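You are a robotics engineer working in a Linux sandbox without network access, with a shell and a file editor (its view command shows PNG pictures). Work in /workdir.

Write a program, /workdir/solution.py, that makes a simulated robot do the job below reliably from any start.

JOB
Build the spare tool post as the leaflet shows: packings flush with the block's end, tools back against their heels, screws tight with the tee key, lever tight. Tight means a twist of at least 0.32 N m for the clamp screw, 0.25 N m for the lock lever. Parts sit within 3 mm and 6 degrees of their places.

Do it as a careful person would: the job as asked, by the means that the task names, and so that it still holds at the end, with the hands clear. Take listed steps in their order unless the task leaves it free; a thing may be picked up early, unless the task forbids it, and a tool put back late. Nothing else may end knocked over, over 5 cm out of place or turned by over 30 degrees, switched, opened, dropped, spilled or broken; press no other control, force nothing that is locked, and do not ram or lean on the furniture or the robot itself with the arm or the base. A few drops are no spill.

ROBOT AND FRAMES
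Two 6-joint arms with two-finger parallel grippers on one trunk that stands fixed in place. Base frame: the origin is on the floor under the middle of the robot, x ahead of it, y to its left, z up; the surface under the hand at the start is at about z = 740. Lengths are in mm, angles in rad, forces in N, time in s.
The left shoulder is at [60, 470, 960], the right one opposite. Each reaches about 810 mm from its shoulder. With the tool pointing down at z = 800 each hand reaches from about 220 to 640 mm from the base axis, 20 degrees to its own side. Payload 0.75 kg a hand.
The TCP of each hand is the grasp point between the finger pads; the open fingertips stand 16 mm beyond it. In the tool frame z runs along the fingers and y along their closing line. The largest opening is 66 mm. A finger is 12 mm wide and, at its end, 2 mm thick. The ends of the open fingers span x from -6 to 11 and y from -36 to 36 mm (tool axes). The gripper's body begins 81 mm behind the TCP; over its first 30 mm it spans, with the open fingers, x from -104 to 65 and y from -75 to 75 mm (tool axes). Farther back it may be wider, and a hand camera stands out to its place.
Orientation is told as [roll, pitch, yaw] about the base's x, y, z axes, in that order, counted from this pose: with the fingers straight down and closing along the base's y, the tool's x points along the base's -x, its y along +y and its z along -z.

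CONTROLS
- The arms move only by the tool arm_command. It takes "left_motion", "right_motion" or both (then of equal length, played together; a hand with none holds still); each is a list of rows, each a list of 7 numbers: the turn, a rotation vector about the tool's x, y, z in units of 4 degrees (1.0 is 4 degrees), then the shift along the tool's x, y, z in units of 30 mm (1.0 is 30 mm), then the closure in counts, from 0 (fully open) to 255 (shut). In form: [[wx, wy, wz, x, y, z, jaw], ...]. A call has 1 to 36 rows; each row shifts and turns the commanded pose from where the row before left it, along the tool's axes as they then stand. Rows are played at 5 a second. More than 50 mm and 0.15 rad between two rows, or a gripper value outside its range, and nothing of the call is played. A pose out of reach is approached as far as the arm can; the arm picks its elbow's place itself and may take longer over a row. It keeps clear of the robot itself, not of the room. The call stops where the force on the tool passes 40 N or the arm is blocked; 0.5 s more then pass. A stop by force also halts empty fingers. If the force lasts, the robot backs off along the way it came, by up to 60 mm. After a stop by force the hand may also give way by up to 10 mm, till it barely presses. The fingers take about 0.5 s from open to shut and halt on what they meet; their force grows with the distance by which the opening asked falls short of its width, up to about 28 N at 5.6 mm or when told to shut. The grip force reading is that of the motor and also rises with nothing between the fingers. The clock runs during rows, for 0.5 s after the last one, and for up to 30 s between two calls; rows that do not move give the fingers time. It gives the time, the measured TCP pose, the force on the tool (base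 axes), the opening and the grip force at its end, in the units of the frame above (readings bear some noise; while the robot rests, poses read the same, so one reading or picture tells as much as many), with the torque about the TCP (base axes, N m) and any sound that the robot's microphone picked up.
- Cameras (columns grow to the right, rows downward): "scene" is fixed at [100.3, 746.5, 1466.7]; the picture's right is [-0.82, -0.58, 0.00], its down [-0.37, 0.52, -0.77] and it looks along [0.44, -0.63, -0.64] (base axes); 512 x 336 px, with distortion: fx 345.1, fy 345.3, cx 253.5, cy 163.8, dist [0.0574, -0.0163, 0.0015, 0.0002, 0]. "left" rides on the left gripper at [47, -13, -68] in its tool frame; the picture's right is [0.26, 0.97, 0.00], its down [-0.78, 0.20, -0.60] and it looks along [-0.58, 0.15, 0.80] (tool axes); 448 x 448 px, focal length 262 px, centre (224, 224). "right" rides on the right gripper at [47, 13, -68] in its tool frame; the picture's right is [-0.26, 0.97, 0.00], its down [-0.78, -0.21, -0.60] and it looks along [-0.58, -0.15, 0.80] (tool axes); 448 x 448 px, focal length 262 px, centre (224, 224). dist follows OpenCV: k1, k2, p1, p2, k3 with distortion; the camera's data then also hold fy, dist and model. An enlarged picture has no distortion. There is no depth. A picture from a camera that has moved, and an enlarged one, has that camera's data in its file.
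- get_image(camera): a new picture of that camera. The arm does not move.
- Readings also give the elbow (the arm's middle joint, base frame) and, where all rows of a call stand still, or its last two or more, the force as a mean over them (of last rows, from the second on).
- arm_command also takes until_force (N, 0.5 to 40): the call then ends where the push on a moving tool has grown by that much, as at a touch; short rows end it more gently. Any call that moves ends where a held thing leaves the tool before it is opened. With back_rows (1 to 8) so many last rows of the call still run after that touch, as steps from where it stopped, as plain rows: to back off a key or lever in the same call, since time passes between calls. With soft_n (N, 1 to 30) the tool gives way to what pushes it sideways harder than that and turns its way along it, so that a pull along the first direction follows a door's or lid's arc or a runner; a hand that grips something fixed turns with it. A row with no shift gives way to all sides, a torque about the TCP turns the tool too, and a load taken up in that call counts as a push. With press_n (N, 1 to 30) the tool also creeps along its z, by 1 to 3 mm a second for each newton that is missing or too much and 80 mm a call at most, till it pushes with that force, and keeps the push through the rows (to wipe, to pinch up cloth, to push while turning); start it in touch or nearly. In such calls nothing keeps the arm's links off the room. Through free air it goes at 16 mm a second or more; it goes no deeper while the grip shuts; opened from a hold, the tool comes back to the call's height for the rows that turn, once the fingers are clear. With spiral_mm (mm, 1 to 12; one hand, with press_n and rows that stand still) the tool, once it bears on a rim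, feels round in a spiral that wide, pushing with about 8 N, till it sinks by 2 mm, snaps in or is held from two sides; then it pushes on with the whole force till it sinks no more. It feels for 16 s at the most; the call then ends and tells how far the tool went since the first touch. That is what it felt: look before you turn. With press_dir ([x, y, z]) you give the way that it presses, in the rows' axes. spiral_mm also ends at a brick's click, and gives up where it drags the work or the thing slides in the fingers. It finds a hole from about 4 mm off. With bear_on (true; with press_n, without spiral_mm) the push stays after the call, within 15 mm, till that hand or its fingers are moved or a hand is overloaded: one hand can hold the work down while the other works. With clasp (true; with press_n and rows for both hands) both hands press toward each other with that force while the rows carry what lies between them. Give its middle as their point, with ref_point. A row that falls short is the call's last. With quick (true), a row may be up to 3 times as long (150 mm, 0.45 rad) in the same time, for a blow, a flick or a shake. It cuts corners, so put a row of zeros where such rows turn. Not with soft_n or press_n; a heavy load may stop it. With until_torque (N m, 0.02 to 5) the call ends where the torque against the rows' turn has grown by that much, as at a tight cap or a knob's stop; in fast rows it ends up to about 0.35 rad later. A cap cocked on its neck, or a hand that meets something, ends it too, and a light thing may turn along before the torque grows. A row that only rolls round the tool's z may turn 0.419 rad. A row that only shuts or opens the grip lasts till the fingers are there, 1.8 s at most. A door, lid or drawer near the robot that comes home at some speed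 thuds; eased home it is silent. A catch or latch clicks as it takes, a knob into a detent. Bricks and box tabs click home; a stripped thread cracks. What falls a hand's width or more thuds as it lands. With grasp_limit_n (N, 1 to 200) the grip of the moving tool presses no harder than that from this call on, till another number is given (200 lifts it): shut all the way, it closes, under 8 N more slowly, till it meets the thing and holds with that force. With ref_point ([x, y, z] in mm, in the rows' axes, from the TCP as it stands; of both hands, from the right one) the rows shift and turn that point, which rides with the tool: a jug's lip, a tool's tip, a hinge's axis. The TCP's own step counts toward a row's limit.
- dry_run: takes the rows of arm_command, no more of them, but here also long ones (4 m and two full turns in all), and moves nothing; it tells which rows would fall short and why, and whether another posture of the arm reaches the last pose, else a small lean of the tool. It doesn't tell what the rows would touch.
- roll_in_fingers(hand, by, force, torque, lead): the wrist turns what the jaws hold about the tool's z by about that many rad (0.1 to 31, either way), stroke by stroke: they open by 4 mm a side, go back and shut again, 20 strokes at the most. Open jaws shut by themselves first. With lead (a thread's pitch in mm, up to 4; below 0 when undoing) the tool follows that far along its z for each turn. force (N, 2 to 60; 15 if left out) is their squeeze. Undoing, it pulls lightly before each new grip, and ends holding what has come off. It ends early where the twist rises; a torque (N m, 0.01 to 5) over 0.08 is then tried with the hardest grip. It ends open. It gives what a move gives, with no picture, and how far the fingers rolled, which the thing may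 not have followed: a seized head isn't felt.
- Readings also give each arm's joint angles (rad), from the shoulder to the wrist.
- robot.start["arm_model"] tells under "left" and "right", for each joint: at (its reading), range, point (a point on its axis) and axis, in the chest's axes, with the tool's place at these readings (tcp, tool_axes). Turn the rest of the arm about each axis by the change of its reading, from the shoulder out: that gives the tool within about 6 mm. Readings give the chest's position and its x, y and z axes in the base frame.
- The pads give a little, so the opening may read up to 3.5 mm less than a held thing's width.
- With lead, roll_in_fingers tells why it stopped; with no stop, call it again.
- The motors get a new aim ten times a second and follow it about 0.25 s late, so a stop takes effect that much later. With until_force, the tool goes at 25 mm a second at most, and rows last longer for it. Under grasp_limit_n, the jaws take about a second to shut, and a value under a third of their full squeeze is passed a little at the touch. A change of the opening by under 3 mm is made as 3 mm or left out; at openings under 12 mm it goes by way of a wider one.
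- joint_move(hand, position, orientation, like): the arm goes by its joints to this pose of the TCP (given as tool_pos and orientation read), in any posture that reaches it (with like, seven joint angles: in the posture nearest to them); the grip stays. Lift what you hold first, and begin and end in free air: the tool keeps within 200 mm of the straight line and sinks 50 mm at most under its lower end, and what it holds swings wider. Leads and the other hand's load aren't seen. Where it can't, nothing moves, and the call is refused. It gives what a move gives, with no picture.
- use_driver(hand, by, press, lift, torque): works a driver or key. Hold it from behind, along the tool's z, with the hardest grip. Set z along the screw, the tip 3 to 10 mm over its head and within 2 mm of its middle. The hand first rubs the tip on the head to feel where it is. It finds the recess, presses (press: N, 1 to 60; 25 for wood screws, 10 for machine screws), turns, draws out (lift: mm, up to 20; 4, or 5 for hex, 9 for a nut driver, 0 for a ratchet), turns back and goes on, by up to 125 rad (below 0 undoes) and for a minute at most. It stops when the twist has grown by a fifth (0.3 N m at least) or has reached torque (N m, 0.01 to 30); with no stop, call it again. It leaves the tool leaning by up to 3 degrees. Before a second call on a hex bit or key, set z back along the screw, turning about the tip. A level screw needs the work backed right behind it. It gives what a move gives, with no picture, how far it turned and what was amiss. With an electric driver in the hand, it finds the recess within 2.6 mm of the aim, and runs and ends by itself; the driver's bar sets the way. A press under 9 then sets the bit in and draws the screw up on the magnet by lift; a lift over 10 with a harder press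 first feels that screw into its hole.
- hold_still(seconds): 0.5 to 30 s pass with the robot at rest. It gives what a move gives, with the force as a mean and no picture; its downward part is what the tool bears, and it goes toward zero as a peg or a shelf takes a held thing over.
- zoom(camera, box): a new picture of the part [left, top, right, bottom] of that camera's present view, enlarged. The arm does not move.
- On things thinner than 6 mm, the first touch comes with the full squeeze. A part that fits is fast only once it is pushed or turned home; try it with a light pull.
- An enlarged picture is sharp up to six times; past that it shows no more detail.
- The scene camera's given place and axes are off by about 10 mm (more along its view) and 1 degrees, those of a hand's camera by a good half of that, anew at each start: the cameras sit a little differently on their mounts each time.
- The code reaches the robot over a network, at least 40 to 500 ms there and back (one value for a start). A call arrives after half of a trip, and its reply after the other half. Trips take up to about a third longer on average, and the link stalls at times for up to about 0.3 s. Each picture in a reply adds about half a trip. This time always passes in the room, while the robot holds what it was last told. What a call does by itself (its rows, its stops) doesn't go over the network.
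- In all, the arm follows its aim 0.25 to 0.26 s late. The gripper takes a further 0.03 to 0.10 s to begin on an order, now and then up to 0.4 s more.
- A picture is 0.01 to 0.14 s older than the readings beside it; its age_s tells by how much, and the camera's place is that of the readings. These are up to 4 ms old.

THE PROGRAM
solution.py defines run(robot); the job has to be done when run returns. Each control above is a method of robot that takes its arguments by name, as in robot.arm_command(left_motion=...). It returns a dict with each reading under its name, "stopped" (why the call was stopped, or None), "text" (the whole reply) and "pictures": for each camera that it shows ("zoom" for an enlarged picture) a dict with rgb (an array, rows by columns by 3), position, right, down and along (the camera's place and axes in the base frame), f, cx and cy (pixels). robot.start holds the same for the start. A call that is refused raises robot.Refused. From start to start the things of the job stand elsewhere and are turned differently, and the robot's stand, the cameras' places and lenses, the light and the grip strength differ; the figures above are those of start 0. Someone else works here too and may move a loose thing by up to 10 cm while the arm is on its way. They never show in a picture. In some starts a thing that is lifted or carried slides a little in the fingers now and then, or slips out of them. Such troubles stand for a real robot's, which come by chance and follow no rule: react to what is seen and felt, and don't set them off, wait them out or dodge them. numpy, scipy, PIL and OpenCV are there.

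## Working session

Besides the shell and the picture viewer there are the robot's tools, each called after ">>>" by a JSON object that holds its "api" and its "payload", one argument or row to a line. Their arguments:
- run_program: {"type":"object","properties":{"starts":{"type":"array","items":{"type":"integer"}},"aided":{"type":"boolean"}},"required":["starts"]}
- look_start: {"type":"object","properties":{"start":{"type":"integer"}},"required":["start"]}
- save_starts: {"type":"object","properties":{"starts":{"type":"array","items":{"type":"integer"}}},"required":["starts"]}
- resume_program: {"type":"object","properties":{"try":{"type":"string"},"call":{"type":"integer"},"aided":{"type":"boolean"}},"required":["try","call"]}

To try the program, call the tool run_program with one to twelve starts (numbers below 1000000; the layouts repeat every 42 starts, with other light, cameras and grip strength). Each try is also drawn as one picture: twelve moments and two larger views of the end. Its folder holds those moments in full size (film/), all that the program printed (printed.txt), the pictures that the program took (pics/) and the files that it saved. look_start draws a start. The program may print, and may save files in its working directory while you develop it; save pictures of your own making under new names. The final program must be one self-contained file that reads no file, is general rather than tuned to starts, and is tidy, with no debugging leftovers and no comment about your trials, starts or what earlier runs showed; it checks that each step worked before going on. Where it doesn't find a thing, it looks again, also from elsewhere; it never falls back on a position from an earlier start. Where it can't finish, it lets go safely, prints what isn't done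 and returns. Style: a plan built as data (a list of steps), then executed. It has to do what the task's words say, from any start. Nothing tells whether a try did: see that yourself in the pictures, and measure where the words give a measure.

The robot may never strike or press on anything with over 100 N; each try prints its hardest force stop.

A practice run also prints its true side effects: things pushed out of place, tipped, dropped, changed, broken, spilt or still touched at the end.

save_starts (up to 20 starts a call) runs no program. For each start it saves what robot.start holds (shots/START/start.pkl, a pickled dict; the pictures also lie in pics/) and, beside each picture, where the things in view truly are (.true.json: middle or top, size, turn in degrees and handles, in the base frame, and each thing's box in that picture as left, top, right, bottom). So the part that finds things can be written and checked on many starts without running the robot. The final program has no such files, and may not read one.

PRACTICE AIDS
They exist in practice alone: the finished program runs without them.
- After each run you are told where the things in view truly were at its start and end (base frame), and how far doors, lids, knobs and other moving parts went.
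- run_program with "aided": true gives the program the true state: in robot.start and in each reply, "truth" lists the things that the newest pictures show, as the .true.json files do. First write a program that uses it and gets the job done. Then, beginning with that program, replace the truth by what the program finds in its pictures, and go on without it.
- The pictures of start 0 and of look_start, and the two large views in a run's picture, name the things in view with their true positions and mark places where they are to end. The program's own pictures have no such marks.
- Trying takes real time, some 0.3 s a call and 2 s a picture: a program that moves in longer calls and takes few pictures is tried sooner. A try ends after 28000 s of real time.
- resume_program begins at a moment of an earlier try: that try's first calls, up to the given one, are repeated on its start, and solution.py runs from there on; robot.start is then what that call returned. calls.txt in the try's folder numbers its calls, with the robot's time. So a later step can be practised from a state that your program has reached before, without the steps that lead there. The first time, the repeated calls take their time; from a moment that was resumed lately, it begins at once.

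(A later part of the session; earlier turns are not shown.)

>>> {"api": "run_program", "payload": {
  "starts": [126,127,129,133,134,136,138,139,140,142],
  "aided": true
}}

```text
start 126: the program ran to its end; ended at 3712 s after 1669 calls; force stops 0; side effects: none; picture: runs/064_start126/film.png
truly, at the start (base frame, mm): bronze pivot sleeve middle [442.0, 23.0, 764.0], turned 88.0 degrees; seating ring middle [723.0, 318.0, 744.0], turned 32.0 degrees; slotted tool block middle [529.0, 233.0, 761.0], turned 90.0 degrees; heeled packing middle [431.0, 447.0, 748.0], turned -113.0 degrees; green lathe tool middle [679.0, 426.0, 746.0], turned -100.0 degrees; heeled packing middle [402.0, 303.0, 748.0], turned 177.0 degrees; green lathe tool middle [540.0, 388.0, 746.0], turned -107.0 degrees; tall post collar middle [542.0, -383.0, 754.0], turned 34.0 degrees; brass thrust washer middle [659.0, -107.0, 762.0], turned -126.0 degrees; clamp screw middle [412.0, -49.0, 745.0], turned -64.0 degrees; clamp screw middle [546.0, -171.0, 745.0], turned -115.0 degrees; clamp screw middle [367.0, -268.0, 745.0], turned 87.0 degrees; clamp screw middle [370.0, -354.0, 745.0], turned 96.0 degrees; lock lever middle [650.0, -264.0, 751.0], turned -16.0 degrees; packing rest middle [450.0, 360.0, 747.0], turned -90.0 degrees; screw block middle [450.0, -280.0, 751.0], turned -90.0 degrees
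truly, at the end (base frame, mm): bronze pivot sleeve middle [560.0, 29.0, 818.0], turned 153.0 degrees; seating ring middle [560.0, 29.0, 798.0], turned -93.0 degrees; slotted tool block middle [560.0, 29.0, 823.0], turned 86.0 degrees; heeled packing middle [550.0, 52.0, 820.0], turned -94.0 degrees; green lathe tool middle [556.0, 9.0, 823.0], turned 86.0 degrees; green lathe tool middle [568.0, 50.0, 823.0], turned -95.0 degrees; tall post collar middle [542.0, -382.0, 754.0], turned 34.0 degrees; brass thrust washer middle [659.0, -107.0, 762.0], turned -126.0 degrees; clamp screw middle [548.0, 51.0, 844.0], turned 111.0 degrees; clamp screw middle [545.0, 9.0, 844.0], turned 52.0 degrees; lock lever middle [650.0, -264.0, 751.0], turned -16.0 degrees; packing rest middle [450.0, 360.0, 747.0], turned -90.0 degrees; screw block middle [450.0, -280.0, 751.0], turned -90.0 degrees; red tee key middle [555.0, -403.0, 793.0], turned -132.0 degrees; key block middle [691.0, -362.0, 757.0], turned -66.0 degrees
the ring is not where it was
the ring is not in the fingers
the screw is not in the fingers
the screw is not in the fingers
the block of the key is not where it was
the block of the key is not where it was
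the block of the key is not where it was
the block of the key is not where it was
the block of the key is not where it was
the block of the key is not where it was
the block of the key is not where it was
Not done: put the key back; square the block; put the collar on; put the washer on; run the lever down; tighten the lever; take the hands away

start 127: the program ran to its end; ended at 651 s after 240 calls; force stops 0; side effects: none; picture: runs/064_start127/film.png
truly, at the start (base frame, mm): bronze pivot sleeve middle [318.0, 27.0, 764.0], turned 170.0 degrees; seating ring middle [374.0, -84.0, 744.0], turned 79.0 degrees; slotted tool block middle [363.0, 148.0, 761.0], turned 24.0 degrees; heeled packing middle [421.0, 425.0, 748.0], turned 73.0 degrees; green lathe tool middle [731.0, 282.0, 746.0], turned -29.0 degrees; heeled packing middle [339.0, 325.0, 748.0], turned 136.0 degrees; green lathe tool middle [503.0, 311.0, 746.0], turned -60.0 degrees; tall post collar middle [328.0, -252.0, 754.0], turned 21.0 degrees; brass thrust washer middle [373.0, -180.0, 762.0], turned -55.0 degrees; clamp screw middle [504.0, -311.0, 745.0], turned -159.0 degrees; clamp screw middle [460.0, -343.0, 745.0], turned -81.0 degrees; clamp screw middle [345.0, -383.0, 745.0], turned 144.0 degrees; clamp screw middle [412.0, -492.0, 745.0], turned -95.0 degrees; lock lever middle [601.0, -270.0, 751.0], turned 164.0 degrees; washer peg middle [373.0, -180.0, 752.0], turned -55.0 degrees; screw block middle [400.0, -330.0, 751.0], turned -90.0 degrees
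truly, at the end (base frame, mm): bronze pivot sleeve middle [510.0, -20.0, 818.0], turned 66.0 degrees; seating ring middle [662.0, -52.0, 744.0], turned 105.0 degrees; slotted tool block middle [363.0, 148.0, 761.0], turned 24.0 degrees; heeled packing middle [421.0, 425.0, 748.0], turned 73.0 degrees; green lathe tool middle [731.0, 282.0, 746.0], turned -29.0 degrees; heeled packing middle [339.0, 325.0, 748.0], turned 136.0 degrees; green lathe tool middle [503.0, 311.0, 746.0], turned -60.0 degrees; tall post collar middle [328.0, -252.0, 754.0], turned 21.0 degrees; brass thrust washer middle [373.0, -180.0, 762.0], turned -55.0 degrees; clamp screw middle [504.0, -311.0, 745.0], turned -159.0 degrees; clamp screw middle [460.0, -343.0, 745.0], turned -81.0 degrees; clamp screw middle [345.0, -383.0, 745.0], turned 144.0 degrees; clamp screw middle [412.0, -492.0, 745.0], turned -95.0 degrees; lock lever middle [601.0, -270.0, 751.0], turned 164.0 degrees; red tee key middle [520.0, -400.0, 799.0], turned -89.0 degrees; screw block middle [400.0, -330.0, 751.0], turned -90.0 degrees
the ring is not where it was
the ring is not in the fingers
there is no way to take the ring to its place
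there is no way to take the ring to its place
Not done: put the ring on; put the block on; put packing 1 in; put packing 2 in; put tool 1 in; put tool 2 in; run screw 1 down; run screw 2 down; run screw 3 down; run screw 4 down; check slot 1; check slot 2; look at the socket of screw 1; look at the socket of screw 2; look at the socket of screw 3; look at the socket of screw 4; tighten screw 1; tighten screw 2; tighten screw 3; tighten screw 4; put the key back; square the block; put the collar on; put the washer on; run the lever down; tighten the lever; take the hands away

start 129: the program ran to its end; ended at 3211 s after 1460 calls; force stops 0; side effects: none; picture: runs/064_start129/film.png
truly, at the start (base frame, mm): bronze pivot sleeve middle [526.0, 402.0, 764.0], turned -176.0 degrees; seating ring middle [406.0, 340.0, 744.0], turned -102.0 degrees; slotted tool block middle [500.0, 279.0, 761.0], turned 165.0 degrees; heeled packing middle [424.0, 574.0, 748.0], turned -17.0 degrees; green lathe tool middle [601.0, 488.0, 746.0], turned 94.0 degrees; heeled packing middle [427.0, 461.0, 761.0], turned -58.0 degrees; green lathe tool middle [622.0, 432.0, 746.0], turned -110.0 degrees; tall post collar middle [363.0, 90.0, 754.0], turned 147.0 degrees; brass thrust washer middle [508.0, -73.0, 762.0], turned -66.0 degrees; clamp screw middle [443.0, -57.0, 745.0], turned 9.0 degrees; clamp screw middle [322.0, -161.0, 745.0], turned -92.0 degrees; clamp screw middle [332.0, -103.0, 745.0], turned -50.0 degrees; clamp screw middle [376.0, -313.0, 745.0], turned -149.0 degrees; lock lever middle [616.0, -155.0, 751.0], turned 10.0 degrees; screw block middle [400.0, -180.0, 751.0], turned -90.0 degrees; washer peg middle [508.0, -73.0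, 752.0], turned -66.0 degrees
truly, at the end (base frame, mm): bronze pivot sleeve middle [510.0, 129.0, 818.0], turned 153.0 degrees; slotted tool block middle [510.0, 130.0, 823.0], turned -89.0 degrees; heeled packing middle [524.0, 108.0, 820.0], turned 91.0 degrees; green lathe tool middle [506.0, 108.0, 823.0], turned 93.0 degrees; heeled packing middle [497.0, 150.0, 820.0], turned -89.0 degrees; green lathe tool middle [514.0, 151.0, 823.0], turned -90.0 degrees; tall post collar middle [510.0, 130.0, 858.0], turned 146.0 degrees; brass thrust washer middle [510.0, 130.0, 874.0], turned -84.0 degrees; clamp screw middle [496.0, 151.0, 844.0], turned 103.0 degrees; clamp screw middle [524.0, 151.0, 844.0], turned 85.0 degrees; clamp screw middle [496.0, 109.0, 844.0], turned 167.0 degrees; clamp screw middle [524.0, 109.0, 844.0], turned -141.0 degrees; lock lever middle [484.0, 125.0, 899.0], turned 100.0 degrees; packing rest middle [454.0, 506.0, 747.0], turned -89.0 degrees; screw block middle [400.0, -180.0, 751.0], turned -90.0 degrees; red tee key middle [685.0, -246.0, 799.0], turned -86.0 degrees
the ring is not where it was
The tool post is built.

start 133: the program ran to its end; ended at 4017 s after 1726 calls; force stops 0; side effects: none; picture: runs/064_start133/film.png
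truly, at the start (base frame, mm): bronze pivot sleeve middle [593.0, -220.0, 764.0], turned -105.0 degrees; seating ring middle [526.0, 167.0, 744.0], turned -57.0 degrees; slotted tool block middle [406.0, 139.0, 761.0], turned 87.0 degrees; heeled packing middle [452.0, 349.0, 748.0], turned 98.0 degrees; green lathe tool middle [658.0, 256.0, 746.0], turned 159.0 degrees; heeled packing middle [461.0, 255.0, 759.0], turned 42.0 degrees; green lathe tool middle [552.0, 327.0, 746.0], turned 4.0 degrees; tall post collar middle [476.0, -392.0, 754.0], turned 105.0 degrees; brass thrust washer middle [493.0, -314.0, 762.0], turned -60.0 degrees; clamp screw middle [326.0, -281.0, 745.0], turned 135.0 degrees; clamp screw middle [327.0, -215.0, 745.0], turned 168.0 degrees; clamp screw middle [399.0, -257.0, 745.0], turned -71.0 degrees; clamp screw middle [327.0, -456.0, 745.0], turned -63.0 degrees; lock lever middle [590.0, -333.0, 762.0], turned -118.0 degrees; screw block middle [400.0, -380.0, 751.0], turned -90.0 degrees; washer peg middle [493.0, -314.0, 752.0], turned -60.0 degrees
truly, at the end (base frame, mm): heeled packing middle [524.0, -92.0, 820.0], turned 93.0 degrees; green lathe tool middle [508.0, -92.0, 823.0], turned 93.0 degrees; clamp screw middle [524.0, -91.0, 844.0], turned -111.0 degrees; lock lever middle [536.0, -65.0, 899.0], turned -80.0 degrees; screw block middle [400.0, -380.0, 751.0], turned -90.0 degrees; red tee key middle [594.0, -438.0, 799.0], turned -64.0 degrees; washer peg middle [491.0, -315.0, 752.0], turned -60.0 degrees; key block middle [594.0, -439.0, 757.0], turned -66.0 degrees
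the ring is not where it was
the screw is not seen in its place
The tool post is built.

start 134: the program ran to its end; ended at 3161 s after 1336 calls; force stops 0; side effects: none; picture: runs/064_start134/film.png
truly, at the start (base frame, mm): bronze pivot sleeve middle [515.0, 498.0, 764.0], turned -117.0 degrees; seating ring middle [365.0, 283.0, 744.0], turned 5.0 degrees; slotted tool block middle [493.0, 220.0, 761.0], turned 13.0 degrees; heeled packing middle [311.0, 443.0, 751.0], turned 87.0 degrees; green lathe tool middle [665.0, 449.0, 746.0], turned -114.0 degrees; heeled packing middle [436.0, 424.0, 748.0], turned -125.0 degrees; green lathe tool middle [519.0, 373.0, 746.0], turned -125.0 degrees; tall post collar middle [585.0, -189.0, 754.0], turned 145.0 degrees; brass thrust washer middle [517.0, -221.0, 762.0], turned -81.0 degrees; clamp screw middle [424.0, -122.0, 745.0], turned 58.0 degrees; clamp screw middle [270.0, -137.0, 745.0], turned -157.0 degrees; clamp screw middle [287.0, -239.0, 745.0], turned -177.0 degrees; clamp screw middle [271.0, -187.0, 745.0], turned 176.0 degrees; lock lever middle [681.0, -151.0, 751.0], turned 127.0 degrees; screw block middle [350.0, -230.0, 751.0], turned -90.0 degrees; packing rest middle [302.0, 401.0, 747.0], turned -94.0 degrees
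truly, at the end (base frame, mm): seating ring middle [460.0, 79.0, 798.0], turned -92.0 degrees; slotted tool block middle [460.0, 80.0, 823.0], turned -89.0 degrees; heeled packing middle [474.0, 59.0, 820.0], turned 92.0 degrees; green lathe tool middle [457.0, 59.0, 823.0], turned 91.0 degrees; heeled packing middle [447.0, 102.0, 820.0], turned -89.0 degrees; green lathe tool middle [464.0, 102.0, 823.0], turned -90.0 degrees; tall post collar middle [460.0, 80.0, 858.0], turned -141.0 degrees; brass thrust washer middle [460.0, 80.0, 874.0], turned -55.0 degrees; clamp screw middle [445.0, 101.0, 844.0], turned -133.0 degrees; clamp screw middle [446.0, 59.0, 844.0], turned -118.0 degrees; clamp screw middle [473.0, 101.0, 844.0], turned 115.0 degrees; clamp screw middle [474.0, 59.0, 844.0], turned -93.0 degrees; lock lever middle [460.0, 53.0, 899.0], turned 179.0 degrees; red tee key middle [555.0, -321.0, 799.0], turned -66.0 degrees; packing rest middle [302.0, 401.0, 747.0], turned -94.0 degrees; screw block middle [350.0, -230.0, 751.0], turned -90.0 degrees
The tool post is built.

start 136: the program ran to its end; ended at 3332 s after 1405 calls; force stops 0; side effects: none; picture: runs/064_start136/film.png
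truly, at the start (base frame, mm): bronze pivot sleeve middle [333.0, -15.0, 764.0], turned -115.0 degrees; seating ring middle [590.0, 133.0, 744.0], turned 29.0 degrees; slotted tool block middle [469.0, 221.0, 761.0], turned 24.0 degrees; heeled packing middle [281.0, 448.0, 748.0], turned 68.0 degrees; green lathe tool middle [478.0, 519.0, 746.0], turned 7.0 degrees; heeled packing middle [371.0, 395.0, 758.0], turned 107.0 degrees; green lathe tool middle [327.0, 238.0, 746.0], turned 98.0 degrees; tall post collar middle [595.0, 13.0, 754.0], turned -141.0 degrees; brass thrust washer middle [559.0, -164.0, 762.0], turned -61.0 degrees; clamp screw middle [356.0, -126.0, 745.0], turned -107.0 degrees; clamp screw middle [393.0, -179.0, 745.0], turned 176.0 degrees; clamp screw middle [475.0, -201.0, 745.0], turned -119.0 degrees; clamp screw middle [416.0, -309.0, 745.0], turned -149.0 degrees; lock lever middle [693.0, -170.0, 751.0], turned -102.0 degrees; packing rest middle [331.0, 386.0, 747.0], turned -71.0 degrees; screw block middle [350.0, -280.0, 751.0], turned -90.0 degrees
truly, at the end (base frame, mm): bronze pivot sleeve middle [460.0, 30.0, 818.0], turned -24.0 degrees; seating ring middle [460.0, 29.0, 798.0], turned -91.0 degrees; slotted tool block middle [460.0, 30.0, 823.0], turned 90.0 degrees; heeled packing middle [473.0, 8.0, 820.0], turned 90.0 degrees; green lathe tool middle [457.0, 8.0, 823.0], turned 88.0 degrees; heeled packing middle [448.0, 51.0, 820.0], turned -91.0 degrees; green lathe tool middle [464.0, 51.0, 823.0], turned -91.0 degrees; tall post collar middle [460.0, 30.0, 858.0], turned -174.0 degrees; brass thrust washer middle [460.0, 30.0, 874.0], turned -96.0 degrees; clamp screw middle [446.0, 51.0, 844.0], turned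 128.0 degrees; clamp screw middle [446.0, 9.0, 844.0], turned -111.0 degrees; clamp screw middle [474.0, 51.0, 844.0], turned 136.0 degrees; clamp screw middle [474.0, 9.0, 844.0], turned -82.0 degrees; lock lever middle [483.0, 16.0, 899.0], turned -122.0 degrees; packing rest middle [331.0, 386.0, 747.0], turned -71.0 degrees; red tee key middle [534.0, -321.0, 799.0], turned -109.0 degrees
The tool post is built.

start 138: the program ran to its end; ended at 3612 s after 1661 calls; force stops 0; side effects: none; picture: runs/064_start138/film.png
truly, at the start (base frame, mm): bronze pivot sleeve middle [438.0, 110.0, 764.0], turned 110.0 degrees; seating ring middle [648.0, 205.0, 744.0], turned -173.0 degrees; slotted tool block middle [545.0, 233.0, 761.0], turned -3.0 degrees; heeled packing middle [444.0, 473.0, 748.0], turned -1.0 degrees; green lathe tool middle [723.0, 390.0, 746.0], turned -48.0 degrees; heeled packing middle [469.0, 307.0, 762.0], turned -80.0 degrees; green lathe tool middle [613.0, 361.0, 746.0], turned -92.0 degrees; tall post collar middle [435.0, -99.0, 754.0], turned 117.0 degrees; brass thrust washer middle [569.0, -197.0, 762.0], turned -87.0 degrees; clamp screw middle [367.0, -125.0, 745.0], turned -100.0 degrees; clamp screw middle [393.0, -199.0, 745.0], turned -3.0 degrees; clamp screw middle [369.0, -293.0, 745.0], turned -103.0 degrees; clamp screw middle [460.0, -427.0, 745.0], turned -130.0 degrees; lock lever middle [667.0, -215.0, 751.0], turned 121.0 degrees; packing rest middle [465.0, 332.0, 747.0], turned -80.0 degrees; screw block middle [450.0, -280.0, 751.0], turned -90.0 degrees
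truly, at the end (base frame, mm): seating ring middle [560.0, 29.0, 798.0], turned -92.0 degrees; slotted tool block middle [560.0, 30.0, 823.0], turned 91.0 degrees; heeled packing middle [575.0, 9.0, 820.0], turned 92.0 degrees; green lathe tool middle [564.0, 51.0, 823.0], turned -89.0 degrees; heeled packing middle [546.0, 52.0, 820.0], turned -88.0 degrees; green lathe tool middle [559.0, 9.0, 823.0], turned 91.0 degrees; tall post collar middle [560.0, 30.0, 858.0], turned 116.0 degrees; brass thrust washer middle [560.0, 30.0, 874.0], turned -44.0 degrees; clamp screw middle [546.0, 51.0, 844.0], turned 148.0 degrees; clamp screw middle [546.0, 9.0, 844.0], turned -139.0 degrees; clamp screw middle [574.0, 51.0, 844.0], turned 128.0 degrees; clamp screw middle [574.0, 9.0, 844.0], turned -136.0 degrees; lock lever middle [561.0, 3.0, 899.0], turned -179.0 degrees; red tee key middle [533.0, -333.0, 799.0], turned -104.0 degrees; packing rest middle [465.0, 332.0, 747.0], turned -80.0 degrees; screw block middle [450.0, -280.0, 751.0], turned -90.0 degrees
the tool is not where it was
The tool post is built.

start 139: the program ran to its end; ended at 3239 s after 1361 calls; force stops 0; side effects: none; picture: runs/064_start139/film.png
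truly, at the start (base frame, mm): bronze pivot sleeve middle [464.0, 414.0, 764.0], turned 102.0 degrees; seating ring middle [542.0, 119.0, 744.0], turned -109.0 degrees; slotted tool block middle [363.0, 78.0, 761.0], turned 32.0 degrees; heeled packing middle [334.0, 364.0, 748.0], turned 83.0 degrees; green lathe tool middle [738.0, 319.0, 746.0], turned -88.0 degrees; heeled packing middle [333.0, 198.0, 748.0], turned -44.0 degrees; green lathe tool middle [555.0, 206.0, 746.0], turned -124.0 degrees; tall post collar middle [505.0, -378.0, 754.0], turned 125.0 degrees; brass thrust washer middle [466.0, -206.0, 762.0], turned -69.0 degrees; clamp screw middle [336.0, -186.0, 745.0], turned -96.0 degrees; clamp screw middle [385.0, -215.0, 745.0], turned 92.0 degrees; clamp screw middle [454.0, -268.0, 745.0], turned -130.0 degrees; clamp screw middle [342.0, -409.0, 745.0], turned 137.0 degrees; lock lever middle [554.0, -287.0, 751.0], turned 92.0 degrees; packing rest middle [380.0, 253.0, 747.0], turned -73.0 degrees; washer peg middle [466.0, -206.0, 752.0], turned -69.0 degrees
truly, at the end (base frame, mm): seating ring middle [510.0, -20.0, 798.0], turned -91.0 degrees; slotted tool block middle [510.0, -20.0, 823.0], turned 91.0 degrees; heeled packing middle [521.0, -42.0, 820.0], turned 89.0 degrees; green lathe tool middle [505.0, -41.0, 823.0], turned 90.0 degrees; heeled packing middle [498.0, 1.0, 820.0], turned -91.0 degrees; green lathe tool middle [515.0, 1.0, 823.0], turned -91.0 degrees; tall post collar middle [510.0, -20.0, 858.0], turned 139.0 degrees; brass thrust washer middle [510.0, -20.0, 874.0], turned -146.0 degrees; clamp screw middle [524.0, 1.0, 844.0], turned 104.0 degrees; clamp screw middle [496.0, 1.0, 844.0], turned -146.0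 degrees; clamp screw middle [496.0, -41.0, 844.0], turned -98.0 degrees; clamp screw middle [524.0, -41.0, 844.0], turned -110.0 degrees; lock lever middle [515.0, -46.0, 899.0], turned -169.0 degrees; screw block middle [400.0, -330.0, 751.0], turned -90.0 degrees; packing rest middle [380.0, 253.0, 747.0], turned -73.0 degrees; washer peg middle [466.0, -206.0, 752.0], turned -69.0 degrees
The tool post is built.

start 140: the program ran to its end; ended at 3108 s after 1428 calls; force stops 0; side effects: none; picture: runs/064_start140/film.png
truly, at the start (base frame, mm): bronze pivot sleeve middle [512.0, 459.0, 764.0], turned -79.0 degrees; seating ring middle [355.0, 96.0, 744.0], turned -41.0 degrees; slotted tool block middle [415.0, 242.0, 761.0], turned 41.0 degrees; heeled packing middle [343.0, 460.0, 756.0], turned 130.0 degrees; green lathe tool middle [595.0, 473.0, 746.0], turned 113.0 degrees; heeled packing middle [369.0, 334.0, 748.0], turned 112.0 degrees; green lathe tool middle [530.0, 382.0, 746.0], turned -114.0 degrees; tall post collar middle [557.0, -247.0, 754.0], turned -94.0 degrees; brass thrust washer middle [476.0, -163.0, 762.0], turned -72.0 degrees; clamp screw middle [379.0, 15.0, 745.0], turned 47.0 degrees; clamp screw middle [457.0, -85.0, 745.0], turned -169.0 degrees; clamp screw middle [325.0, -207.0, 745.0], turned -87.0 degrees; clamp screw middle [399.0, -360.0, 745.0], turned -112.0 degrees; lock lever middle [591.0, -166.0, 751.0], turned -137.0 degrees; packing rest middle [394.0, 440.0, 747.0], turned -94.0 degrees; screw block middle [400.0, -230.0, 751.0], turned -90.0 degrees
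truly, at the end (base frame, mm): seating ring middle [510.0, 79.0, 798.0], turned -93.0 degrees; slotted tool block middle [510.0, 80.0, 823.0], turned 90.0 degrees; heeled packing middle [498.0, 101.0, 820.0], turned -89.0 degrees; green lathe tool middle [507.0, 59.0, 823.0], turned 90.0 degrees; heeled packing middle [523.0, 59.0, 820.0], turned 91.0 degrees; green lathe tool middle [515.0, 102.0, 823.0], turned -87.0 degrees; tall post collar middle [510.0, 80.0, 858.0], turned -67.0 degrees; brass thrust washer middle [510.0, 80.0, 874.0], turned -134.0 degrees; clamp screw middle [496.0, 101.0, 844.0], turned 114.0 degrees; clamp screw middle [496.0, 59.0, 844.0], turned -124.0 degrees; clamp screw middle [524.0, 59.0, 844.0], turned -99.0 degrees; lock lever middle [484.0, 73.0, 899.0], turned 106.0 degrees; packing rest middle [394.0, 440.0, 747.0], turned -94.0 degrees; screw block middle [400.0, -230.0, 751.0], turned -90.0 degrees; red tee key middle [679.0, -294.0, 799.0], turned -69.0 degrees; washer peg middle [476.0, -163.0, 752.0], turned -72.0 degrees
The tool post is built.

start 142: the program ran to its end; ended at 3098 s after 1291 calls; force stops 2, the hardest at 40 N; side effects: none; picture: runs/064_start142/film.png
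truly, at the start (base frame, mm): bronze pivot sleeve middle [480.0, 186.0, 764.0], turned -124.0 degrees; seating ring middle [547.0, 130.0, 744.0], turned 70.0 degrees; slotted tool block middle [294.0, 182.0, 761.0], turned -154.0 degrees; heeled packing middle [258.0, 378.0, 758.0], turned -59.0 degrees; green lathe tool middle [513.0, 551.0, 746.0], turned -75.0 degrees; heeled packing middle [223.0, 292.0, 751.0], turned 106.0 degrees; green lathe tool middle [476.0, 329.0, 746.0], turned 114.0 degrees; tall post collar middle [519.0, -298.0, 754.0], turned -149.0 degrees; brass thrust washer middle [401.0, -154.0, 762.0], turned -103.0 degrees; clamp screw middle [296.0, -79.0, 745.0], turned 108.0 degrees; clamp screw middle [288.0, -217.0, 745.0], turned 74.0 degrees; clamp screw middle [327.0, -236.0, 761.0], turned -84.0 degrees; clamp screw middle [304.0, -369.0, 745.0], turned -123.0 degrees; lock lever middle [611.0, -201.0, 751.0], turned 163.0 degrees; packing rest middle [277.0, 344.0, 747.0], turned -119.0 degrees; screw block middle [325.0, -214.0, 751.0], turned -84.0 degrees
truly, at the end (base frame, mm): bronze pivot sleeve middle [410.0, 80.0, 818.0], turned -130.0 degrees; seating ring middle [410.0, 79.0, 798.0], turned -91.0 degrees; slotted tool block middle [410.0, 80.0, 823.0], turned -90.0 degrees; heeled packing middle [424.0, 57.0, 820.0], turned 89.0 degrees; green lathe tool middle [407.0, 58.0, 823.0], turned 89.0 degrees; heeled packing middle [399.0, 102.0, 820.0], turned -92.0 degrees; green lathe tool middle [415.0, 101.0, 823.0], turned -90.0 degrees; tall post collar middle [410.0, 80.0, 858.0], turned -15.0 degrees; brass thrust washer middle [410.0, 80.0, 874.0], turned -135.0 degrees; clamp screw middle [396.0, 59.0, 844.0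], turned -63.0 degrees; clamp screw middle [424.0, 101.0, 844.0], turned 117.0 degrees; clamp screw middle [396.0, 101.0, 844.0], turned -135.0 degrees; clamp screw middle [424.0, 59.0, 844.0], turned -141.0 degrees; lock lever middle [434.0, 69.0, 899.0], turned -114.0 degrees; red tee key middle [402.0, -361.0, 799.0], turned -88.0 degrees; key block middle [402.0, -361.0, 757.0], turned -88.0 degrees
the left arm was stopped: stopped in row 4 (left hand): the force on the tool passed its limit at 40 N (the readings are from after the stop); the commanded pose is now the measured one
the left arm was stopped: stopped in row 4 (left hand): the force on the tool passed its limit at 40 N (the readings are from after the stop); the commanded pose is now the measured one
The tool post is built.
```

```bash
cd /workdir; sort -n tmp/mem.log | tail -2; cat L; ./L 064_start127 | cut -c1-220 | tail -40
```

```text
2493 1491
2798 1186
#!/bin/bash
# L runprefix [from_call [to_call]]
d=$(ls -d /workdir/runs/* | tail -1); [ -n "$1" ] && d=$(ls -d /workdir/runs/$1 /workdir/runs/$1_* 2>/dev/null | tail -1); echo $d
python - "$d/log.txt" "${2:-0}" "${3:-999999}" <<'PY'
import sys,re,os
a,b=int(sys.argv[2]),int(sys.argv[3]);n=0;tb=[]
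for l in open(sys.argv[1]):
    l=re.sub(r'np.float64\(([-0-9.e]*)\)',r'\1',l.rstrip());m=re.match(r'\s*(\d+)\s+\d+s',l)
    if m: n=int(m[1])
    if not a<=n<=b: continue
    if not m:
        f=re.search(r'line \d+, in (\S+)',l)
        if f and f[1] not in('g','_f','attempt'): tb.append(f[1])
        if re.match(r'\S*(Trouble|Stop|Slip|Error|Refused)\S*:',l): print('   TB',','.join(tb),l.replace('<run_path>.','')[:110]);tb=[]
        continue
    if ' gauge [[' in l and not os.environ.get('A') or '== kept' in l or 'TROUBLE Traceback' in l: continue
    l=re.sub(r'\s+',' ',l).replace('[ ','[').replace(' ]',']').replace('; the commanded pose is now the measured one','').replace(' (the readings are from after the stop)','')
    print(l[:int(os.environ.get('W',170))])
PY
/workdir/runs/064_start127
 0 0s ##### calibrate the arms on the slide
 44 115s ##### find the parts
 78 203s look screw 1.36 [484.8 -321.2 742.4 | -0.1 81.9 21.3]
 78 203s inspect screw True [484.8 -321.2 742.4 | -0.1 81.9 21.3] (rot [0.4 -1.04 -0.57] mm [0.38 2.26 -1.45])
 78 203s ##### bring the parts within reach
 78 203s ##### put the sleeve on
 82 221s look sleeve 1.61 [315.8 24.3 738.0 | -0.1 -0.3 0.0]
 82 221s inspect sleeve True [315.8 24.3 738.0 | -0.1 -0.3 0.0] (rot [-0.01 -0.26 0.02] mm [1. -0.24 -1.83])
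 91 247s take sleeve right skew 0 moved (rot [-0.28 -0.08 -0.02] mm [-1.66 0.96 2.03]) opening 17.4 of 18 tilt 52 score 0.77
 99 270s lined sleeve [-0.56 2.6 0.06] [-1.19 -1.56 -4.22] left [0.38 -0.08 0.06]
 100 272s entry [-0.93 -0.11 -1.36] [5.5, 5.4, -2.6]
 104 280s seated (rot [0.32 0.99 0.1] mm [0.19 0.15 0.77]) [3.2, 4.7, -1.6]
 108 286s released (rot [0.1 0.34 -0.] mm [-0.08 0.65 0.75]) ([510.0, -20.0, 818.0], 66.0, 0)
 108 286s ##### put the ring on
 112 296s look ring 1.68 [370.7 -87.3 739.2 | 0.0 -0.0 168.6]
 112 296s inspect ring True [370.7 -87.3 739.2 | 0.0 -0.0 168.6] (rot [-0.04 0.05 -5.77] mm [-0.16 0.31 -0.72])
   TB put_on_stud,thread_on,fetch,take,close_on Trouble: the ring is not where it was
 122 328s look ring 0.5 [386.4 -57.8 740.0 | -0.0 0.3 -145.3]
 122 328s inspect ring False [370.7 -87.3 739.2 | 0.0 -0.0 168.6] (rot [0. 0. 0.] mm [0. 0. 0.])
 157 421s look ring 1.68 [399.7 -44.3 740.4 | 0.6 -0.4 165.8]
 157 421s inspect ring True [399.7 -44.3 740.4 | 0.6 -0.4 165.8] (rot [-0.48 0.53 4.02] mm [-0.38 -0.34 0.17])
 166 447s take ring right skew 0 moved (rot [0.2 0.09 -0.01] mm [-0.48 -0.32 0.52]) opening 53.1 of 54 tilt 22 score 0.86
 172 465s set_down [485.3 -543.5 740.0 | 0.0 0.0 60.0]
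 176 473s look ring 1.72 [486.1 -544.5 737.9 | 0.4 -0.4 60.5]
 176 473s inspect ring True [486.1 -544.5 737.9 | 0.4 -0.4 60.5] (rot [0.5 0.15 0.5] mm [0.81 -1.06 -2.08])
 183 492s take ring right skew 0 moved (rot [-0.29 -0.11 -0.52] mm [0.24 1.42 0.18]) opening 53.4 of 54 tilt 52 score 0.89
 184 501s !! arm_command stopped in row 36 (right hand): the held thing left the tool
 184 501s SOUND ['heard: thud']
   TB follow,send Slip: the right arm was stopped: stopped in row 36 (right hand): the held thing left the tool; the commanded p
   TB put_on_stud,thread_on,travel,arrive,follow,check_hold Slip: the ring is not in the fingers
 193 520s look ring 0.07 [485.5 -543.5 737.8 | 0.2 0.2 -22.8]
 193 520s inspect ring False [486.4 -543.1 738.1 | 0.1 -0.2 60.0] (rot [0. 0. 0.] mm [0. 0. 0.])
 228 613s look ring 1.58 [658.7 -56.7 741.8 | -0.2 0.2 -165.1]
 228 613s inspect ring True [658.7 -56.7 741.8 | -0.2 0.2 -165.1] (rot [0.27 -0. -42.37] mm [2.46 0.57 1.46])
   TB put_on_stud,thread_on,fetch,plan_transfer Trouble: there is no way to take the ring to its place
 236 638s look ring 1.58 [658.8 -56.7 741.6 | -0.1 0.2 -164.9]
 236 638s inspect ring True [658.8 -56.7 741.6 | -0.1 0.2 -164.9] (rot [-0.06 -0.01 0.15] mm [0.1 -0.05 -0.16])
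   TB put_on_stud,thread_on,fetch,plan_transfer Trouble: there is no way to take the ring to its place
 240 651s real 675 cpu 105
```

```bash
cd /workdir; grep -n "put the key back" -A14 runs/064_start126/log.txt | cut -c1-260; grep -E "stand|key block" runs/064_start126/log.txt | cut -c1-250 | head -20
```

```text
536:1603  3532s ##### put the key back
537-1607  3541s    look key block 1.83 [688.0 -360.0 739.1 | 0.0 -0.6 114.7]
538-1607  3541s   inspect key block True [688.0 -360.0 739.1 | 0.0 -0.6 114.7] (rot [0.57 0.35 0.03] mm [ 1.07 -1.25 -1.42])
539-1607  3541s    pass left [410.0 0.0 840.0 | 0.0 0.0 -30.0] 6.0 [4.6 -8.0 52.0 | -180.0 -60.0 120.0]
540-1618  3574s    TROUBLE Traceback (most recent call last):
541-  File "solution.py", line 2555, in attempt
542-    action(*arguments)
543-    ~~~~~~^^^^^^^^^^^^
544-  File "solution.py", line 2308, in stow_key
545-    raise Trouble('the block of the key is not where it was')
546-<run_path>.Trouble: the block of the key is not where it was
547-
548-1624  3589s    look key block 1.55 [687.8 -360.1 739.0 | 0.1 -0.5 115.2]
549-1624  3589s   inspect key block True [687.8 -360.1 739.0 | 0.1 -0.5 115.2] (rot [-0.08  0.06  0.47] mm [-0.25 -0.15 -0.04])
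550-1626  3598s    TROUBLE Traceback (most recent call last):
1607  3541s    look key block 1.83 [688.0 -360.0 739.1 | 0.0 -0.6 114.7]
1607  3541s   inspect key block True [688.0 -360.0 739.1 | 0.0 -0.6 114.7] (rot [0.57 0.35 0.03] mm [ 1.07 -1.25 -1.42])
1624  3589s    look key block 1.55 [687.8 -360.1 739.0 | 0.1 -0.5 115.2]
1624  3589s   inspect key block True [687.8 -360.1 739.0 | 0.1 -0.5 115.2] (rot [-0.08  0.06  0.47] mm [-0.25 -0.15 -0.04])
1632  3610s    look key block 1.6 [688.4 -360.0 739.0 | 0.2 -0.5 115.0]
1632  3610s   inspect key block True [688.4 -360.0 739.0 | 0.2 -0.5 115.0] (rot [-0.02  0.06 -0.19] mm [ 0.63  0.12 -0.06])
1640  3632s    look key block 1.62 [687.7 -360.2 739.4 | 0.3 -0.4 114.8]
1640  3632s   inspect key block True [687.7 -360.2 739.4 | 0.3 -0.4 114.8] (rot [-0.14  0.07 -0.19] mm [-0.7  -0.14  0.4 ])
1647  3651s    look key block 1.58 [687.6 -360.0 739.2 | 0.3 -0.5 114.9]
1647  3651s   inspect key block True [687.6 -360.0 739.2 | 0.3 -0.5 114.9] (rot [0.06 0.03 0.1 ] mm [-0.09  0.16 -0.15])
1654  3670s    look key block 1.61 [687.5 -360.1 739.1 | 0.4 -0.6 114.6]
1654  3670s   inspect key block True [687.5 -360.1 739.1 | 0.4 -0.6 114.6] (rot [ 0.01  0.13 -0.33] mm [-0.09 -0.12 -0.09])
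1661  3689s    look key block 1.68 [688.0 -360.2 739.3 | 0.4 -0.5 114.3]
1661  3689s   inspect key block True [688.0 -360.2 739.3 | 0.4 -0.5 114.3] (rot [-0.03 -0.01 -0.25] mm [ 0.49 -0.04  0.2 ])
```

```bash
cd /workdir; cat tmp/s.py; python tmp/s.py 064_start126 1617-1626
```

```text
# usage: s.py run tag|calls... : montage of views with their last fits per kind
exec(open('/workdir/tmp/g.py').read())
import os
run=sys.argv[1];L=load(run if 'start' in run else run+'*');sel=[]
for a in sys.argv[2:]:
    if a.isdigit(): sel+=[l for l in L if l['call']==int(a)]
    elif '-' in a and a[0].isdigit(): x,y=map(int,a.split('-'));sel+=[l for l in L if x<=l['call']<=y]
    else: sel+=[l for l in L if l['tag']==a]
ims=[];sc=float(os.environ.get('S',1))
for l in sel:
    last={}
    for f in l['fits']: last[f[0]]=f
    v=mk(l);items=[(SHAPES[k],v.camera@inv(f[5])@f[1]) for k,f in last.items() if k]
    ims.append(draw(v,[] if os.environ.get('N') else items,sc,float(os.environ.get('GM',.7))))
mont(ims,min(len(ims),int(os.environ.get('C',3))),'tmp/m.png',[f"{l['call']} {l['side']} {l['tag']}" for l in sel])
```

```bash
cd /workdir; cat src/2_vision.py
```

```text
# ---------------------------------------------------------------- models and how they are fitted to pictures

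class Shape:
    """A union of convex solids, with the edges that a camera sees on them."""

    def __init__(self):
        self.solids, self.lines, self.rims, self.rods, self.sampled = [], [], [], [], {}

    def hull(self, corners, paint='steel'):
        self.solids.append((ConvexHull(corners), paint))
        return self

    def line(self, *corners):
        self.lines += [np.array(pair, float) for pair in zip(corners, corners[1:])]
        return self

    def rim(self, centre, radius, normal=Z):
        self.rims.append((along(normal, centre), radius))
        return self

    def box(self, low, high, paint='steel', edges='xyz'):
        corners = np.array(list(itertools.product(*zip(low, high))), float)
        for a, b in itertools.combinations(corners, 2):
            if (a != b).sum() == 1 and 'xyz'[(a != b).argmax()] in edges:
                self.line(a, b)
        return self.hull(corners, paint)

    def prism(self, plan, bottom, top):
        low, high = (np.array([(x, y, z) for x, y in plan]) for z in (bottom, top))
        for corners in ([*low, low[0]], [*high, high[0]], *zip(low, high)):
            self.line(*corners)
        return self.hull(np.concatenate([low, high]))

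    def rounded_box(self, low, high, radius, paint):
        inner = Shape().box(np.add(low, radius), np.subtract(high, radius))
        self.rods += [(along(b - a, a), length(b - a), radius) for a, b in inner.lines]
        bulges = radius * unit(np.array(list(itertools.product((-1, -0.4, 0, 0.4, 1), repeat=3))))
        return self.hull((inner.corners[:, None] + bulges).reshape(-1, 3), paint)

    def rod(self, start, end, radius, paint='steel', rims=(0, 1)):
        T, height = along(np.subtract(end, start), start), length(np.subtract(end, start))
        self.rods.append((T, height, radius))
        self.rims += [(T @ at(z=k * height), radius) for k in rims]
        return self.hull(np.concatenate([apply(T @ at(z=z), radius * circle(16)) for z in (0, height)]), paint)

    def planes(self):
        faces = [np.unique(hull.equations.round(6), axis=0) for hull, _ in self.solids]
        return np.concatenate(faces), np.cumsum([0] + [len(f) for f in faces[:-1]])

    def corners(self):
        return np.concatenate([hull.points[hull.vertices] for hull, _ in self.solids])

    def middle(self):
        return (self.corners.min(0) + self.corners.max(0)) / 2

    def radius(self):
        return length(self.corners - self.middle).max()

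    def skin(self):
        """Points all over the surface, and the paint of each."""
        points, paints = [], []
        for hull, paint in self.solids:
            found, step = [], np.clip(np.cbrt(hull.volume) / 10, 1.5, 5 if self.radius < 200 else 10)
            for triangle in hull.points[hull.simplices]:
                n = int(2 * length(triangle - triangle[[1, 2, 0]]).max() / step) + 1
                i, j = np.triu_indices(n + 1)
                found.append(np.stack([i, j - i, n - j], 1) @ triangle / n)
            found = np.concatenate(found)
            points.append(found[np.unique(np.floor(found / step + 0.01), axis=0, return_index=True)[1]])
            paints += [paint] * len(points[-1])
        return np.concatenate(points), np.array(paints)

    def distance(self, points):
        """How far each point is outside the shape (less than the true distance near corners)."""
        planes, firsts = self.planes
        return np.maximum.reduceat(points @ planes[:, :3].T + planes[:, 3], firsts, 1).min(1)

    def hides(self, eye, points, inset=0.25):
        planes, firsts = self.planes
        near = points @ planes[:, :3].T + planes[:, 3] + inset
        fall = near - (planes[:, :3] @ eye + planes[:, 3] + inset)
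        cut = near / np.where(abs(fall) < 1e-9, 1e-9, fall)
        enter = np.maximum.reduceat(np.where(fall > -1e-9, cut, 0), firsts, 1)
        leave = np.minimum.reduceat(np.where(fall > -1e-9, 1, cut), firsts, 1)
        return (np.maximum(enter, 0) < np.minimum(leave, 1)).any(1)

    def edges(self, eye, step):
        """Points on the edges that the shape itself leaves in sight, and the edges' directions."""
        step = 1.4 ** round(np.log(step) / np.log(1.4))
        if step not in self.sampled:
            pieces = [sample_line(a, b, step) for a, b in self.lines]
            for T, radius in self.rims:
                ring = circle(max(8, int(2 * np.pi * radius / step)))
                pieces.append((apply(T, radius * ring), np.cross(Z, ring) @ T[:3, :3].T))
            self.sampled[step] = [tuple(np.concatenate(part) for part in zip(*pieces))]
        pieces = list(self.sampled[step])
        for T, height, radius in self.rods:
            e = apply(inv(T), eye)
            for side in (-1, 1):
                foot = T @ rz(heading(e) + side * np.arccos(min(1, radius / length(e[:2]))))
                pieces.append(sample_line(*apply(foot, [[radius, 0, 0], [radius, 0, height]]), step))
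        points, directions = (np.concatenate(part) for part in zip(*pieces))
        seen = ~self.hides(eye, points) if self.solids else np.ones(len(points), bool)
        return points[seen], directions[seen]


def circle(n):
    a = np.arange(n) * 2 * np.pi / n
    return np.stack([np.cos(a), np.sin(a), 0 * a], 1)


def sample_line(a, b, step):
    n = max(1, int(length(b - a) / step))
    return a + np.outer((np.arange(n) + 0.5) / n, b - a), np.tile(unit(b - a), (n, 1))


TINTS = {'table': [(0.3, 0.1), (0.45, 0.16)], 'steel': [(0.06, 0.04), (0.14, 0.16)],
         'brass': [(0.23, 0.6), (0.08, 0.4)], 'wood': [(0.28, 0.4)], 'bronze': [(0.52, 0.42), (0.65, 0.6)],
         'green': [(-0.45, 0.4)], 'red': [(0.8, 0.12)]}
PAINTS = [*TINTS, 'dark']
LIKENESS = np.array([[0.45 * (seen == wanted) + 0.55 * (seen not in ('table', 'dark') and (seen, wanted) != ('wood', 'dark'))
                      for wanted in PAINTS] for seen in PAINTS], np.float32)


def edge_strength(across, lengthwise):
    g = np.maximum(across - 1.5 * lengthwise, 0) ** 2
    return g / (g + 0.025 ** 2)


class View:
    """A picture with the pose of its camera, and the (shape, pose) pairs that may block its sight."""

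    def __init__(self, picture, camera, blockers=()):
        self.rgb, self.f, self.camera, self.blockers = picture['rgb'], picture['f'], camera, list(blockers)
        self.centre = np.array([picture['cx'], picture['cy']]) - 0.5
        smooth = cv2.GaussianBlur(self.rgb.astype(np.float32), (0, 0), 1.0)
        level = cv2.GaussianBlur(smooth.mean(2), (0, 0), 5)[..., None] + 14
        self.gx, self.gy = (cv2.Sobel(smooth, cv2.CV_32F, *d, scale=1 / 8) / level for d in ((1, 0), (0, 1)))

    def pixels(self, points):
        P = apply(inv(self.camera), points)
        return self.centre + self.f * P[..., :2] / np.maximum(P[..., 2:], 1)

    def ground(self, pixels, height):
        """Where the rays through these pixels meet a level plane."""
        flat = (np.asarray(pixels, float) - self.centre) / self.f
        rays = flat @ self.camera[:3, :2].T + self.camera[:3, 2]
        return self.camera[:3, 3] + rays * (height - self.camera[2, 3]) / np.minimum(rays[..., 2:], -0.05)

    def sees(self, points):
        u, eye = self.pixels(points), self.camera[:3, 3]
        seen = ((u > 2) & (u < len(self.rgb) - 3)).all(1) & ((points - eye) @ self.camera[:3, 2] > 15)
        for shape, T in self.blockers:
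            rays, middle = points[seen] - eye, apply(T, shape.middle) - eye
            if (length(np.cross(unit(rays), middle)) < shape.radius).any():
                seen[seen] = ~shape.hides(apply(inv(T), eye), apply(inv(T), points[seen]))
        return seen

    def outline(self, shape, T, spacing=7):
        """The points of a shape's edges in sight, their pixels and the edges' normals there."""
        eye = apply(inv(T), self.camera[:3, 3])
        points, directions = shape.edges(eye, max(0.5, spacing * length(eye) / self.f))
        points = apply(T, points)
        seen = self.sees(points)
        points, directions = points[seen], directions[seen] @ T[:3, :3].T
        u = self.pixels(points)
        return points, u, unit(self.pixels(points + 0.01 * directions) - u)[:, ::-1] * [1, -1]

    def crossings(self, u, normals, reach):
        """The picture's edges met along each normal: how far away they are and how clear."""
        steps, tangents = np.arange(-reach, reach + 1), normals[:, ::-1] * [1, -1]
        gx = gy = 0
        for aside in (-1.5, 0, 1.5):
            where = ((u + aside * tangents)[:, None] + steps[:, None] * normals[:, None]).astype(np.float32)
            gx, gy = (s + cv2.remap(g, where, None, cv2.INTER_LINEAR) / 3 for s, g in ((gx, self.gx), (gy, self.gy)))
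        across, lengthwise = (length(gx * d[:, None, :1] + gy * d[:, None, 1:]) for d in (normals, tangents))
        a, b, c = across[:, :-2], across[:, 1:-1], across[:, 2:]
        offsets = steps[1:-1] + np.clip((a - c) / np.minimum(2 * (a - 2 * b + c), -1e-9), -0.5, 0.5)
        return offsets, np.where((b >= a) & (b > c), edge_strength(b, lengthwise[:, 1:-1]), 0)

    def edge_map(self, direction, low, high):
        """How near each pixel of a box is to an edge with a normal, given in eighths of a half turn."""
        (a, b), (c, d), (x, y, _) = np.maximum(low, 0), high, circle(16)[direction]
        gx, gy = self.gx[b:d, a:c], self.gy[b:d, a:c]
        g = np.float32(edge_strength(length(gx * x + gy * y), length(gy * x - gx * y)))
        g = cv2.GaussianBlur(cv2.dilate(g, np.ones((3, 3))), (0, 0), 1.5)
        return np.pad(g, ((b - low[1], d - b - g.shape[0]), (a - low[0], c - a - g.shape[1])))

    def paints(self):
        """How much each pixel looks like each paint, by the logarithms of red / green and green / blue."""
        logs = np.log(cv2.GaussianBlur(self.rgb.astype(np.float32), (0, 0), 1.0) + 18)
        u, v, level = logs[..., 0] - logs[..., 1], logs[..., 1] - logs[..., 2], logs[..., 0]
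        misfit = np.array([np.min([(u - a) ** 2 + (v - b) ** 2 for a, b in tints], 0) for tints in TINTS.values()])
        like = np.exp((misfit.min(0) - misfit) / 0.01)
        like /= like.sum(0)
        glare = like[1] * (self.rgb[..., 1] > 225) / 2
        like[1:3] += [-glare, glare]
        usual = np.average(level, weights=like[0] + 1e-6)
        return np.dstack([*like, like[1] * np.clip(0.5 + 3 * (usual - level), 0, 1)]).astype(np.float16)

    def paints_on(self, grid, size):
        """The paints seen on a level grid, weighted by how steeply each is looked at."""
        K = np.array([[self.f, 0, self.centre[0]], [0, self.f, self.centre[1]], [0, 0, 1]])
        rays = np.dstack([*np.indices(self.clear.shape)[::-1], self.clear * 0 + 1]) @ np.linalg.inv(K).T
        weights = np.float32(self.clear * np.maximum(-unit(rays) @ self.camera[2, :3], 0) ** 4)
        return cv2.warpPerspective(self.paints * weights[..., None], K @ inv(self.camera)[:3] @ grid, size,
                                   flags=cv2.WARP_INVERSE_MAP | cv2.INTER_NEAREST)

    def silhouette(self, *placed):
        """For each pixel, the number of the paint that the (shape, pose) pairs put there, else 0."""
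        mask = np.zeros(self.rgb.shape[:2], np.uint8)
        for shape, T in placed:
            for hull, paint in shape.solids:
                corners = apply(T, hull.points)
                if ((corners - self.camera[:3, 3]) @ self.camera[:3, 2]).max() > 15:
                    outline = cv2.convexHull(np.int32(8 * self.pixels(corners)))
                    cv2.fillConvexPoly(mask, outline, PAINTS.index(paint), shift=3)
        return mask

    def clear(self):
        """The pixels that no blocker covers."""
        return cv2.erode(np.uint8(self.silhouette(*self.blockers) == 0), np.ones((5, 5)), borderValue=0)

    def scale(self, point):
        """Pixels to the mm at a point."""
        return self.f / length(point - self.camera[:3, 3])

    def overlap(self, shape, T):
        """How well a shape covers its paints, and leaves none of them uncovered close by."""
        mask = self.silhouette((shape, T))
        near = cv2.dilate(mask, np.ones((int(16 * self.scale(apply(T, shape.middle))) | 1,) * 2))
        where = (near > 0) & (self.clear > 0)
        likes, inside = self.paints[where] @ LIKENESS, mask[where] > 0
        like = likes[np.arange(len(likes)), np.where(inside, mask[where], near[where])]
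        return like[inside].sum() / (inside.sum() + like[~inside].sum() + 1)

    def colours(self, shape, T):
        """How well the picture agrees at each green or brass point of a shape that is in sight."""
        found = []
        for paint, alike in (('green', ['green']), ('brass', ['brass', 'wood'])):
            points = shape.skin[0][shape.skin[1] == paint]
            points = apply(T, points[~shape.hides(apply(inv(T), self.camera[:3, 3]), points)])
            u, v = self.pixels(points[self.sees(points)]).astype(int).T
            found += list(self.paints[v, u] @ np.isin(PAINTS, alike))
        return found

    def best_shift(self, shape, T, reach):
        """The shift in pixels that lays a shape's edges best on the picture's, and how well."""
        points, u, normals = self.outline(shape, T, 8)
        total, reach, directions = 0, int(min(reach, 60)), np.round(heading(normals.T) * 8 / np.pi).astype(int) % 8
        for direction in set(directions):
            pixels = u[directions == direction].round().astype(int)
            near = self.edge_map(direction, pixels.min(0) - reach - 4, pixels.max(0) + reach + 5)
            for a, b in pixels - pixels.min(0) + 4:
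                total = total + near[b:b + 2 * reach + 1:2, a:a + 2 * reach + 1:2]
        if len(u) == 0:
            return np.zeros(2), 0.0
        return np.array(np.unravel_index(total.argmax(), total.shape))[::-1] * 2 - reach, total.max() / (len(u) + 5)

    def slid(self, shape, T, reach, level=False):
        """A pose moved across the picture, or on its level, to where its edges fit best."""
        middle = apply(T, shape.middle if shape.solids else np.zeros(3))
        shift, _ = self.best_shift(shape, T, reach)
        if level and unit(middle - self.camera[:3, 3])[2] < -0.35:
            return at(*self.ground(self.pixels(middle) + shift, middle[2]) - middle) @ T
        return at(*self.camera[:3, :2] @ shift * apply(inv(self.camera), middle)[2] / self.f) @ T


def shows_colours(views, shape, T):
    """False if the views should show green or brass of a shape at T, and none does."""
    found = [np.mean(colours) for view in views if len(colours := view.colours(shape, T)) > 12]
    return max(found, default=1) > 0.1


@dataclass
class Fit:
    pose: np.ndarray
    information: np.ndarray
    score: float
    points: int


def refine(shape, start, prior, views, widths=(8, 5, 3, 2, 1.3, 1), pivot=None):
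    """Fits a shape's edges to the views.  The prior tells how well start is known, about the pivot."""
    to_pivot = np.eye(4) if pivot is None else at(*apply(inv(start), pivot))
    first = T = start @ to_pivot
    for width in widths:
        rows, offsets, strengths = [], [], []
        for view in views:
            points, u, normals = view.outline(shape, T @ inv(to_pivot))
            if len(points) < 3:
                continue
            P = apply(inv(view.camera), points)
            pull = view.f / P[:, 2:] * np.c_[normals, -(normals * P[:, :2]).sum(1) / P[:, 2]] @ view.camera[:3, :3].T
            rows.append(np.c_[np.cross(points - T[:3, 3], pull), pull])
            for store, found in zip((offsets, strengths), view.crossings(u, normals, int(3 * width + 2))):
                store.append(found)
        if sum(map(len, rows)) < 8:
            return Fit(start, np.zeros((6, 6)), 0.0, 0)
        J, offsets, strengths = (np.concatenate(part) for part in (rows, offsets, strengths))
        step, so_far = np.zeros(6), gap(T, first)
        for _ in range(4):
            votes = strengths * np.exp(-0.5 * ((offsets - (J @ step)[:, None]) / width) ** 2)
            total = votes.sum(1)
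            weights = total / (total + 0.25) / (2 * width) ** 2
            information = J.T @ (J * weights[:, None])
            wanted = (votes * offsets).sum(1) / (total + 1e-9)
            step = np.linalg.solve(information + prior, J.T @ (weights * wanted) - prior @ so_far)
        T = nudge(T, step)
    score = (strengths * np.exp(-0.5 * ((offsets - (J @ step)[:, None]) / 1.5) ** 2)).max(1).mean()
    return Fit(T @ inv(to_pivot), information, score, len(J))
```

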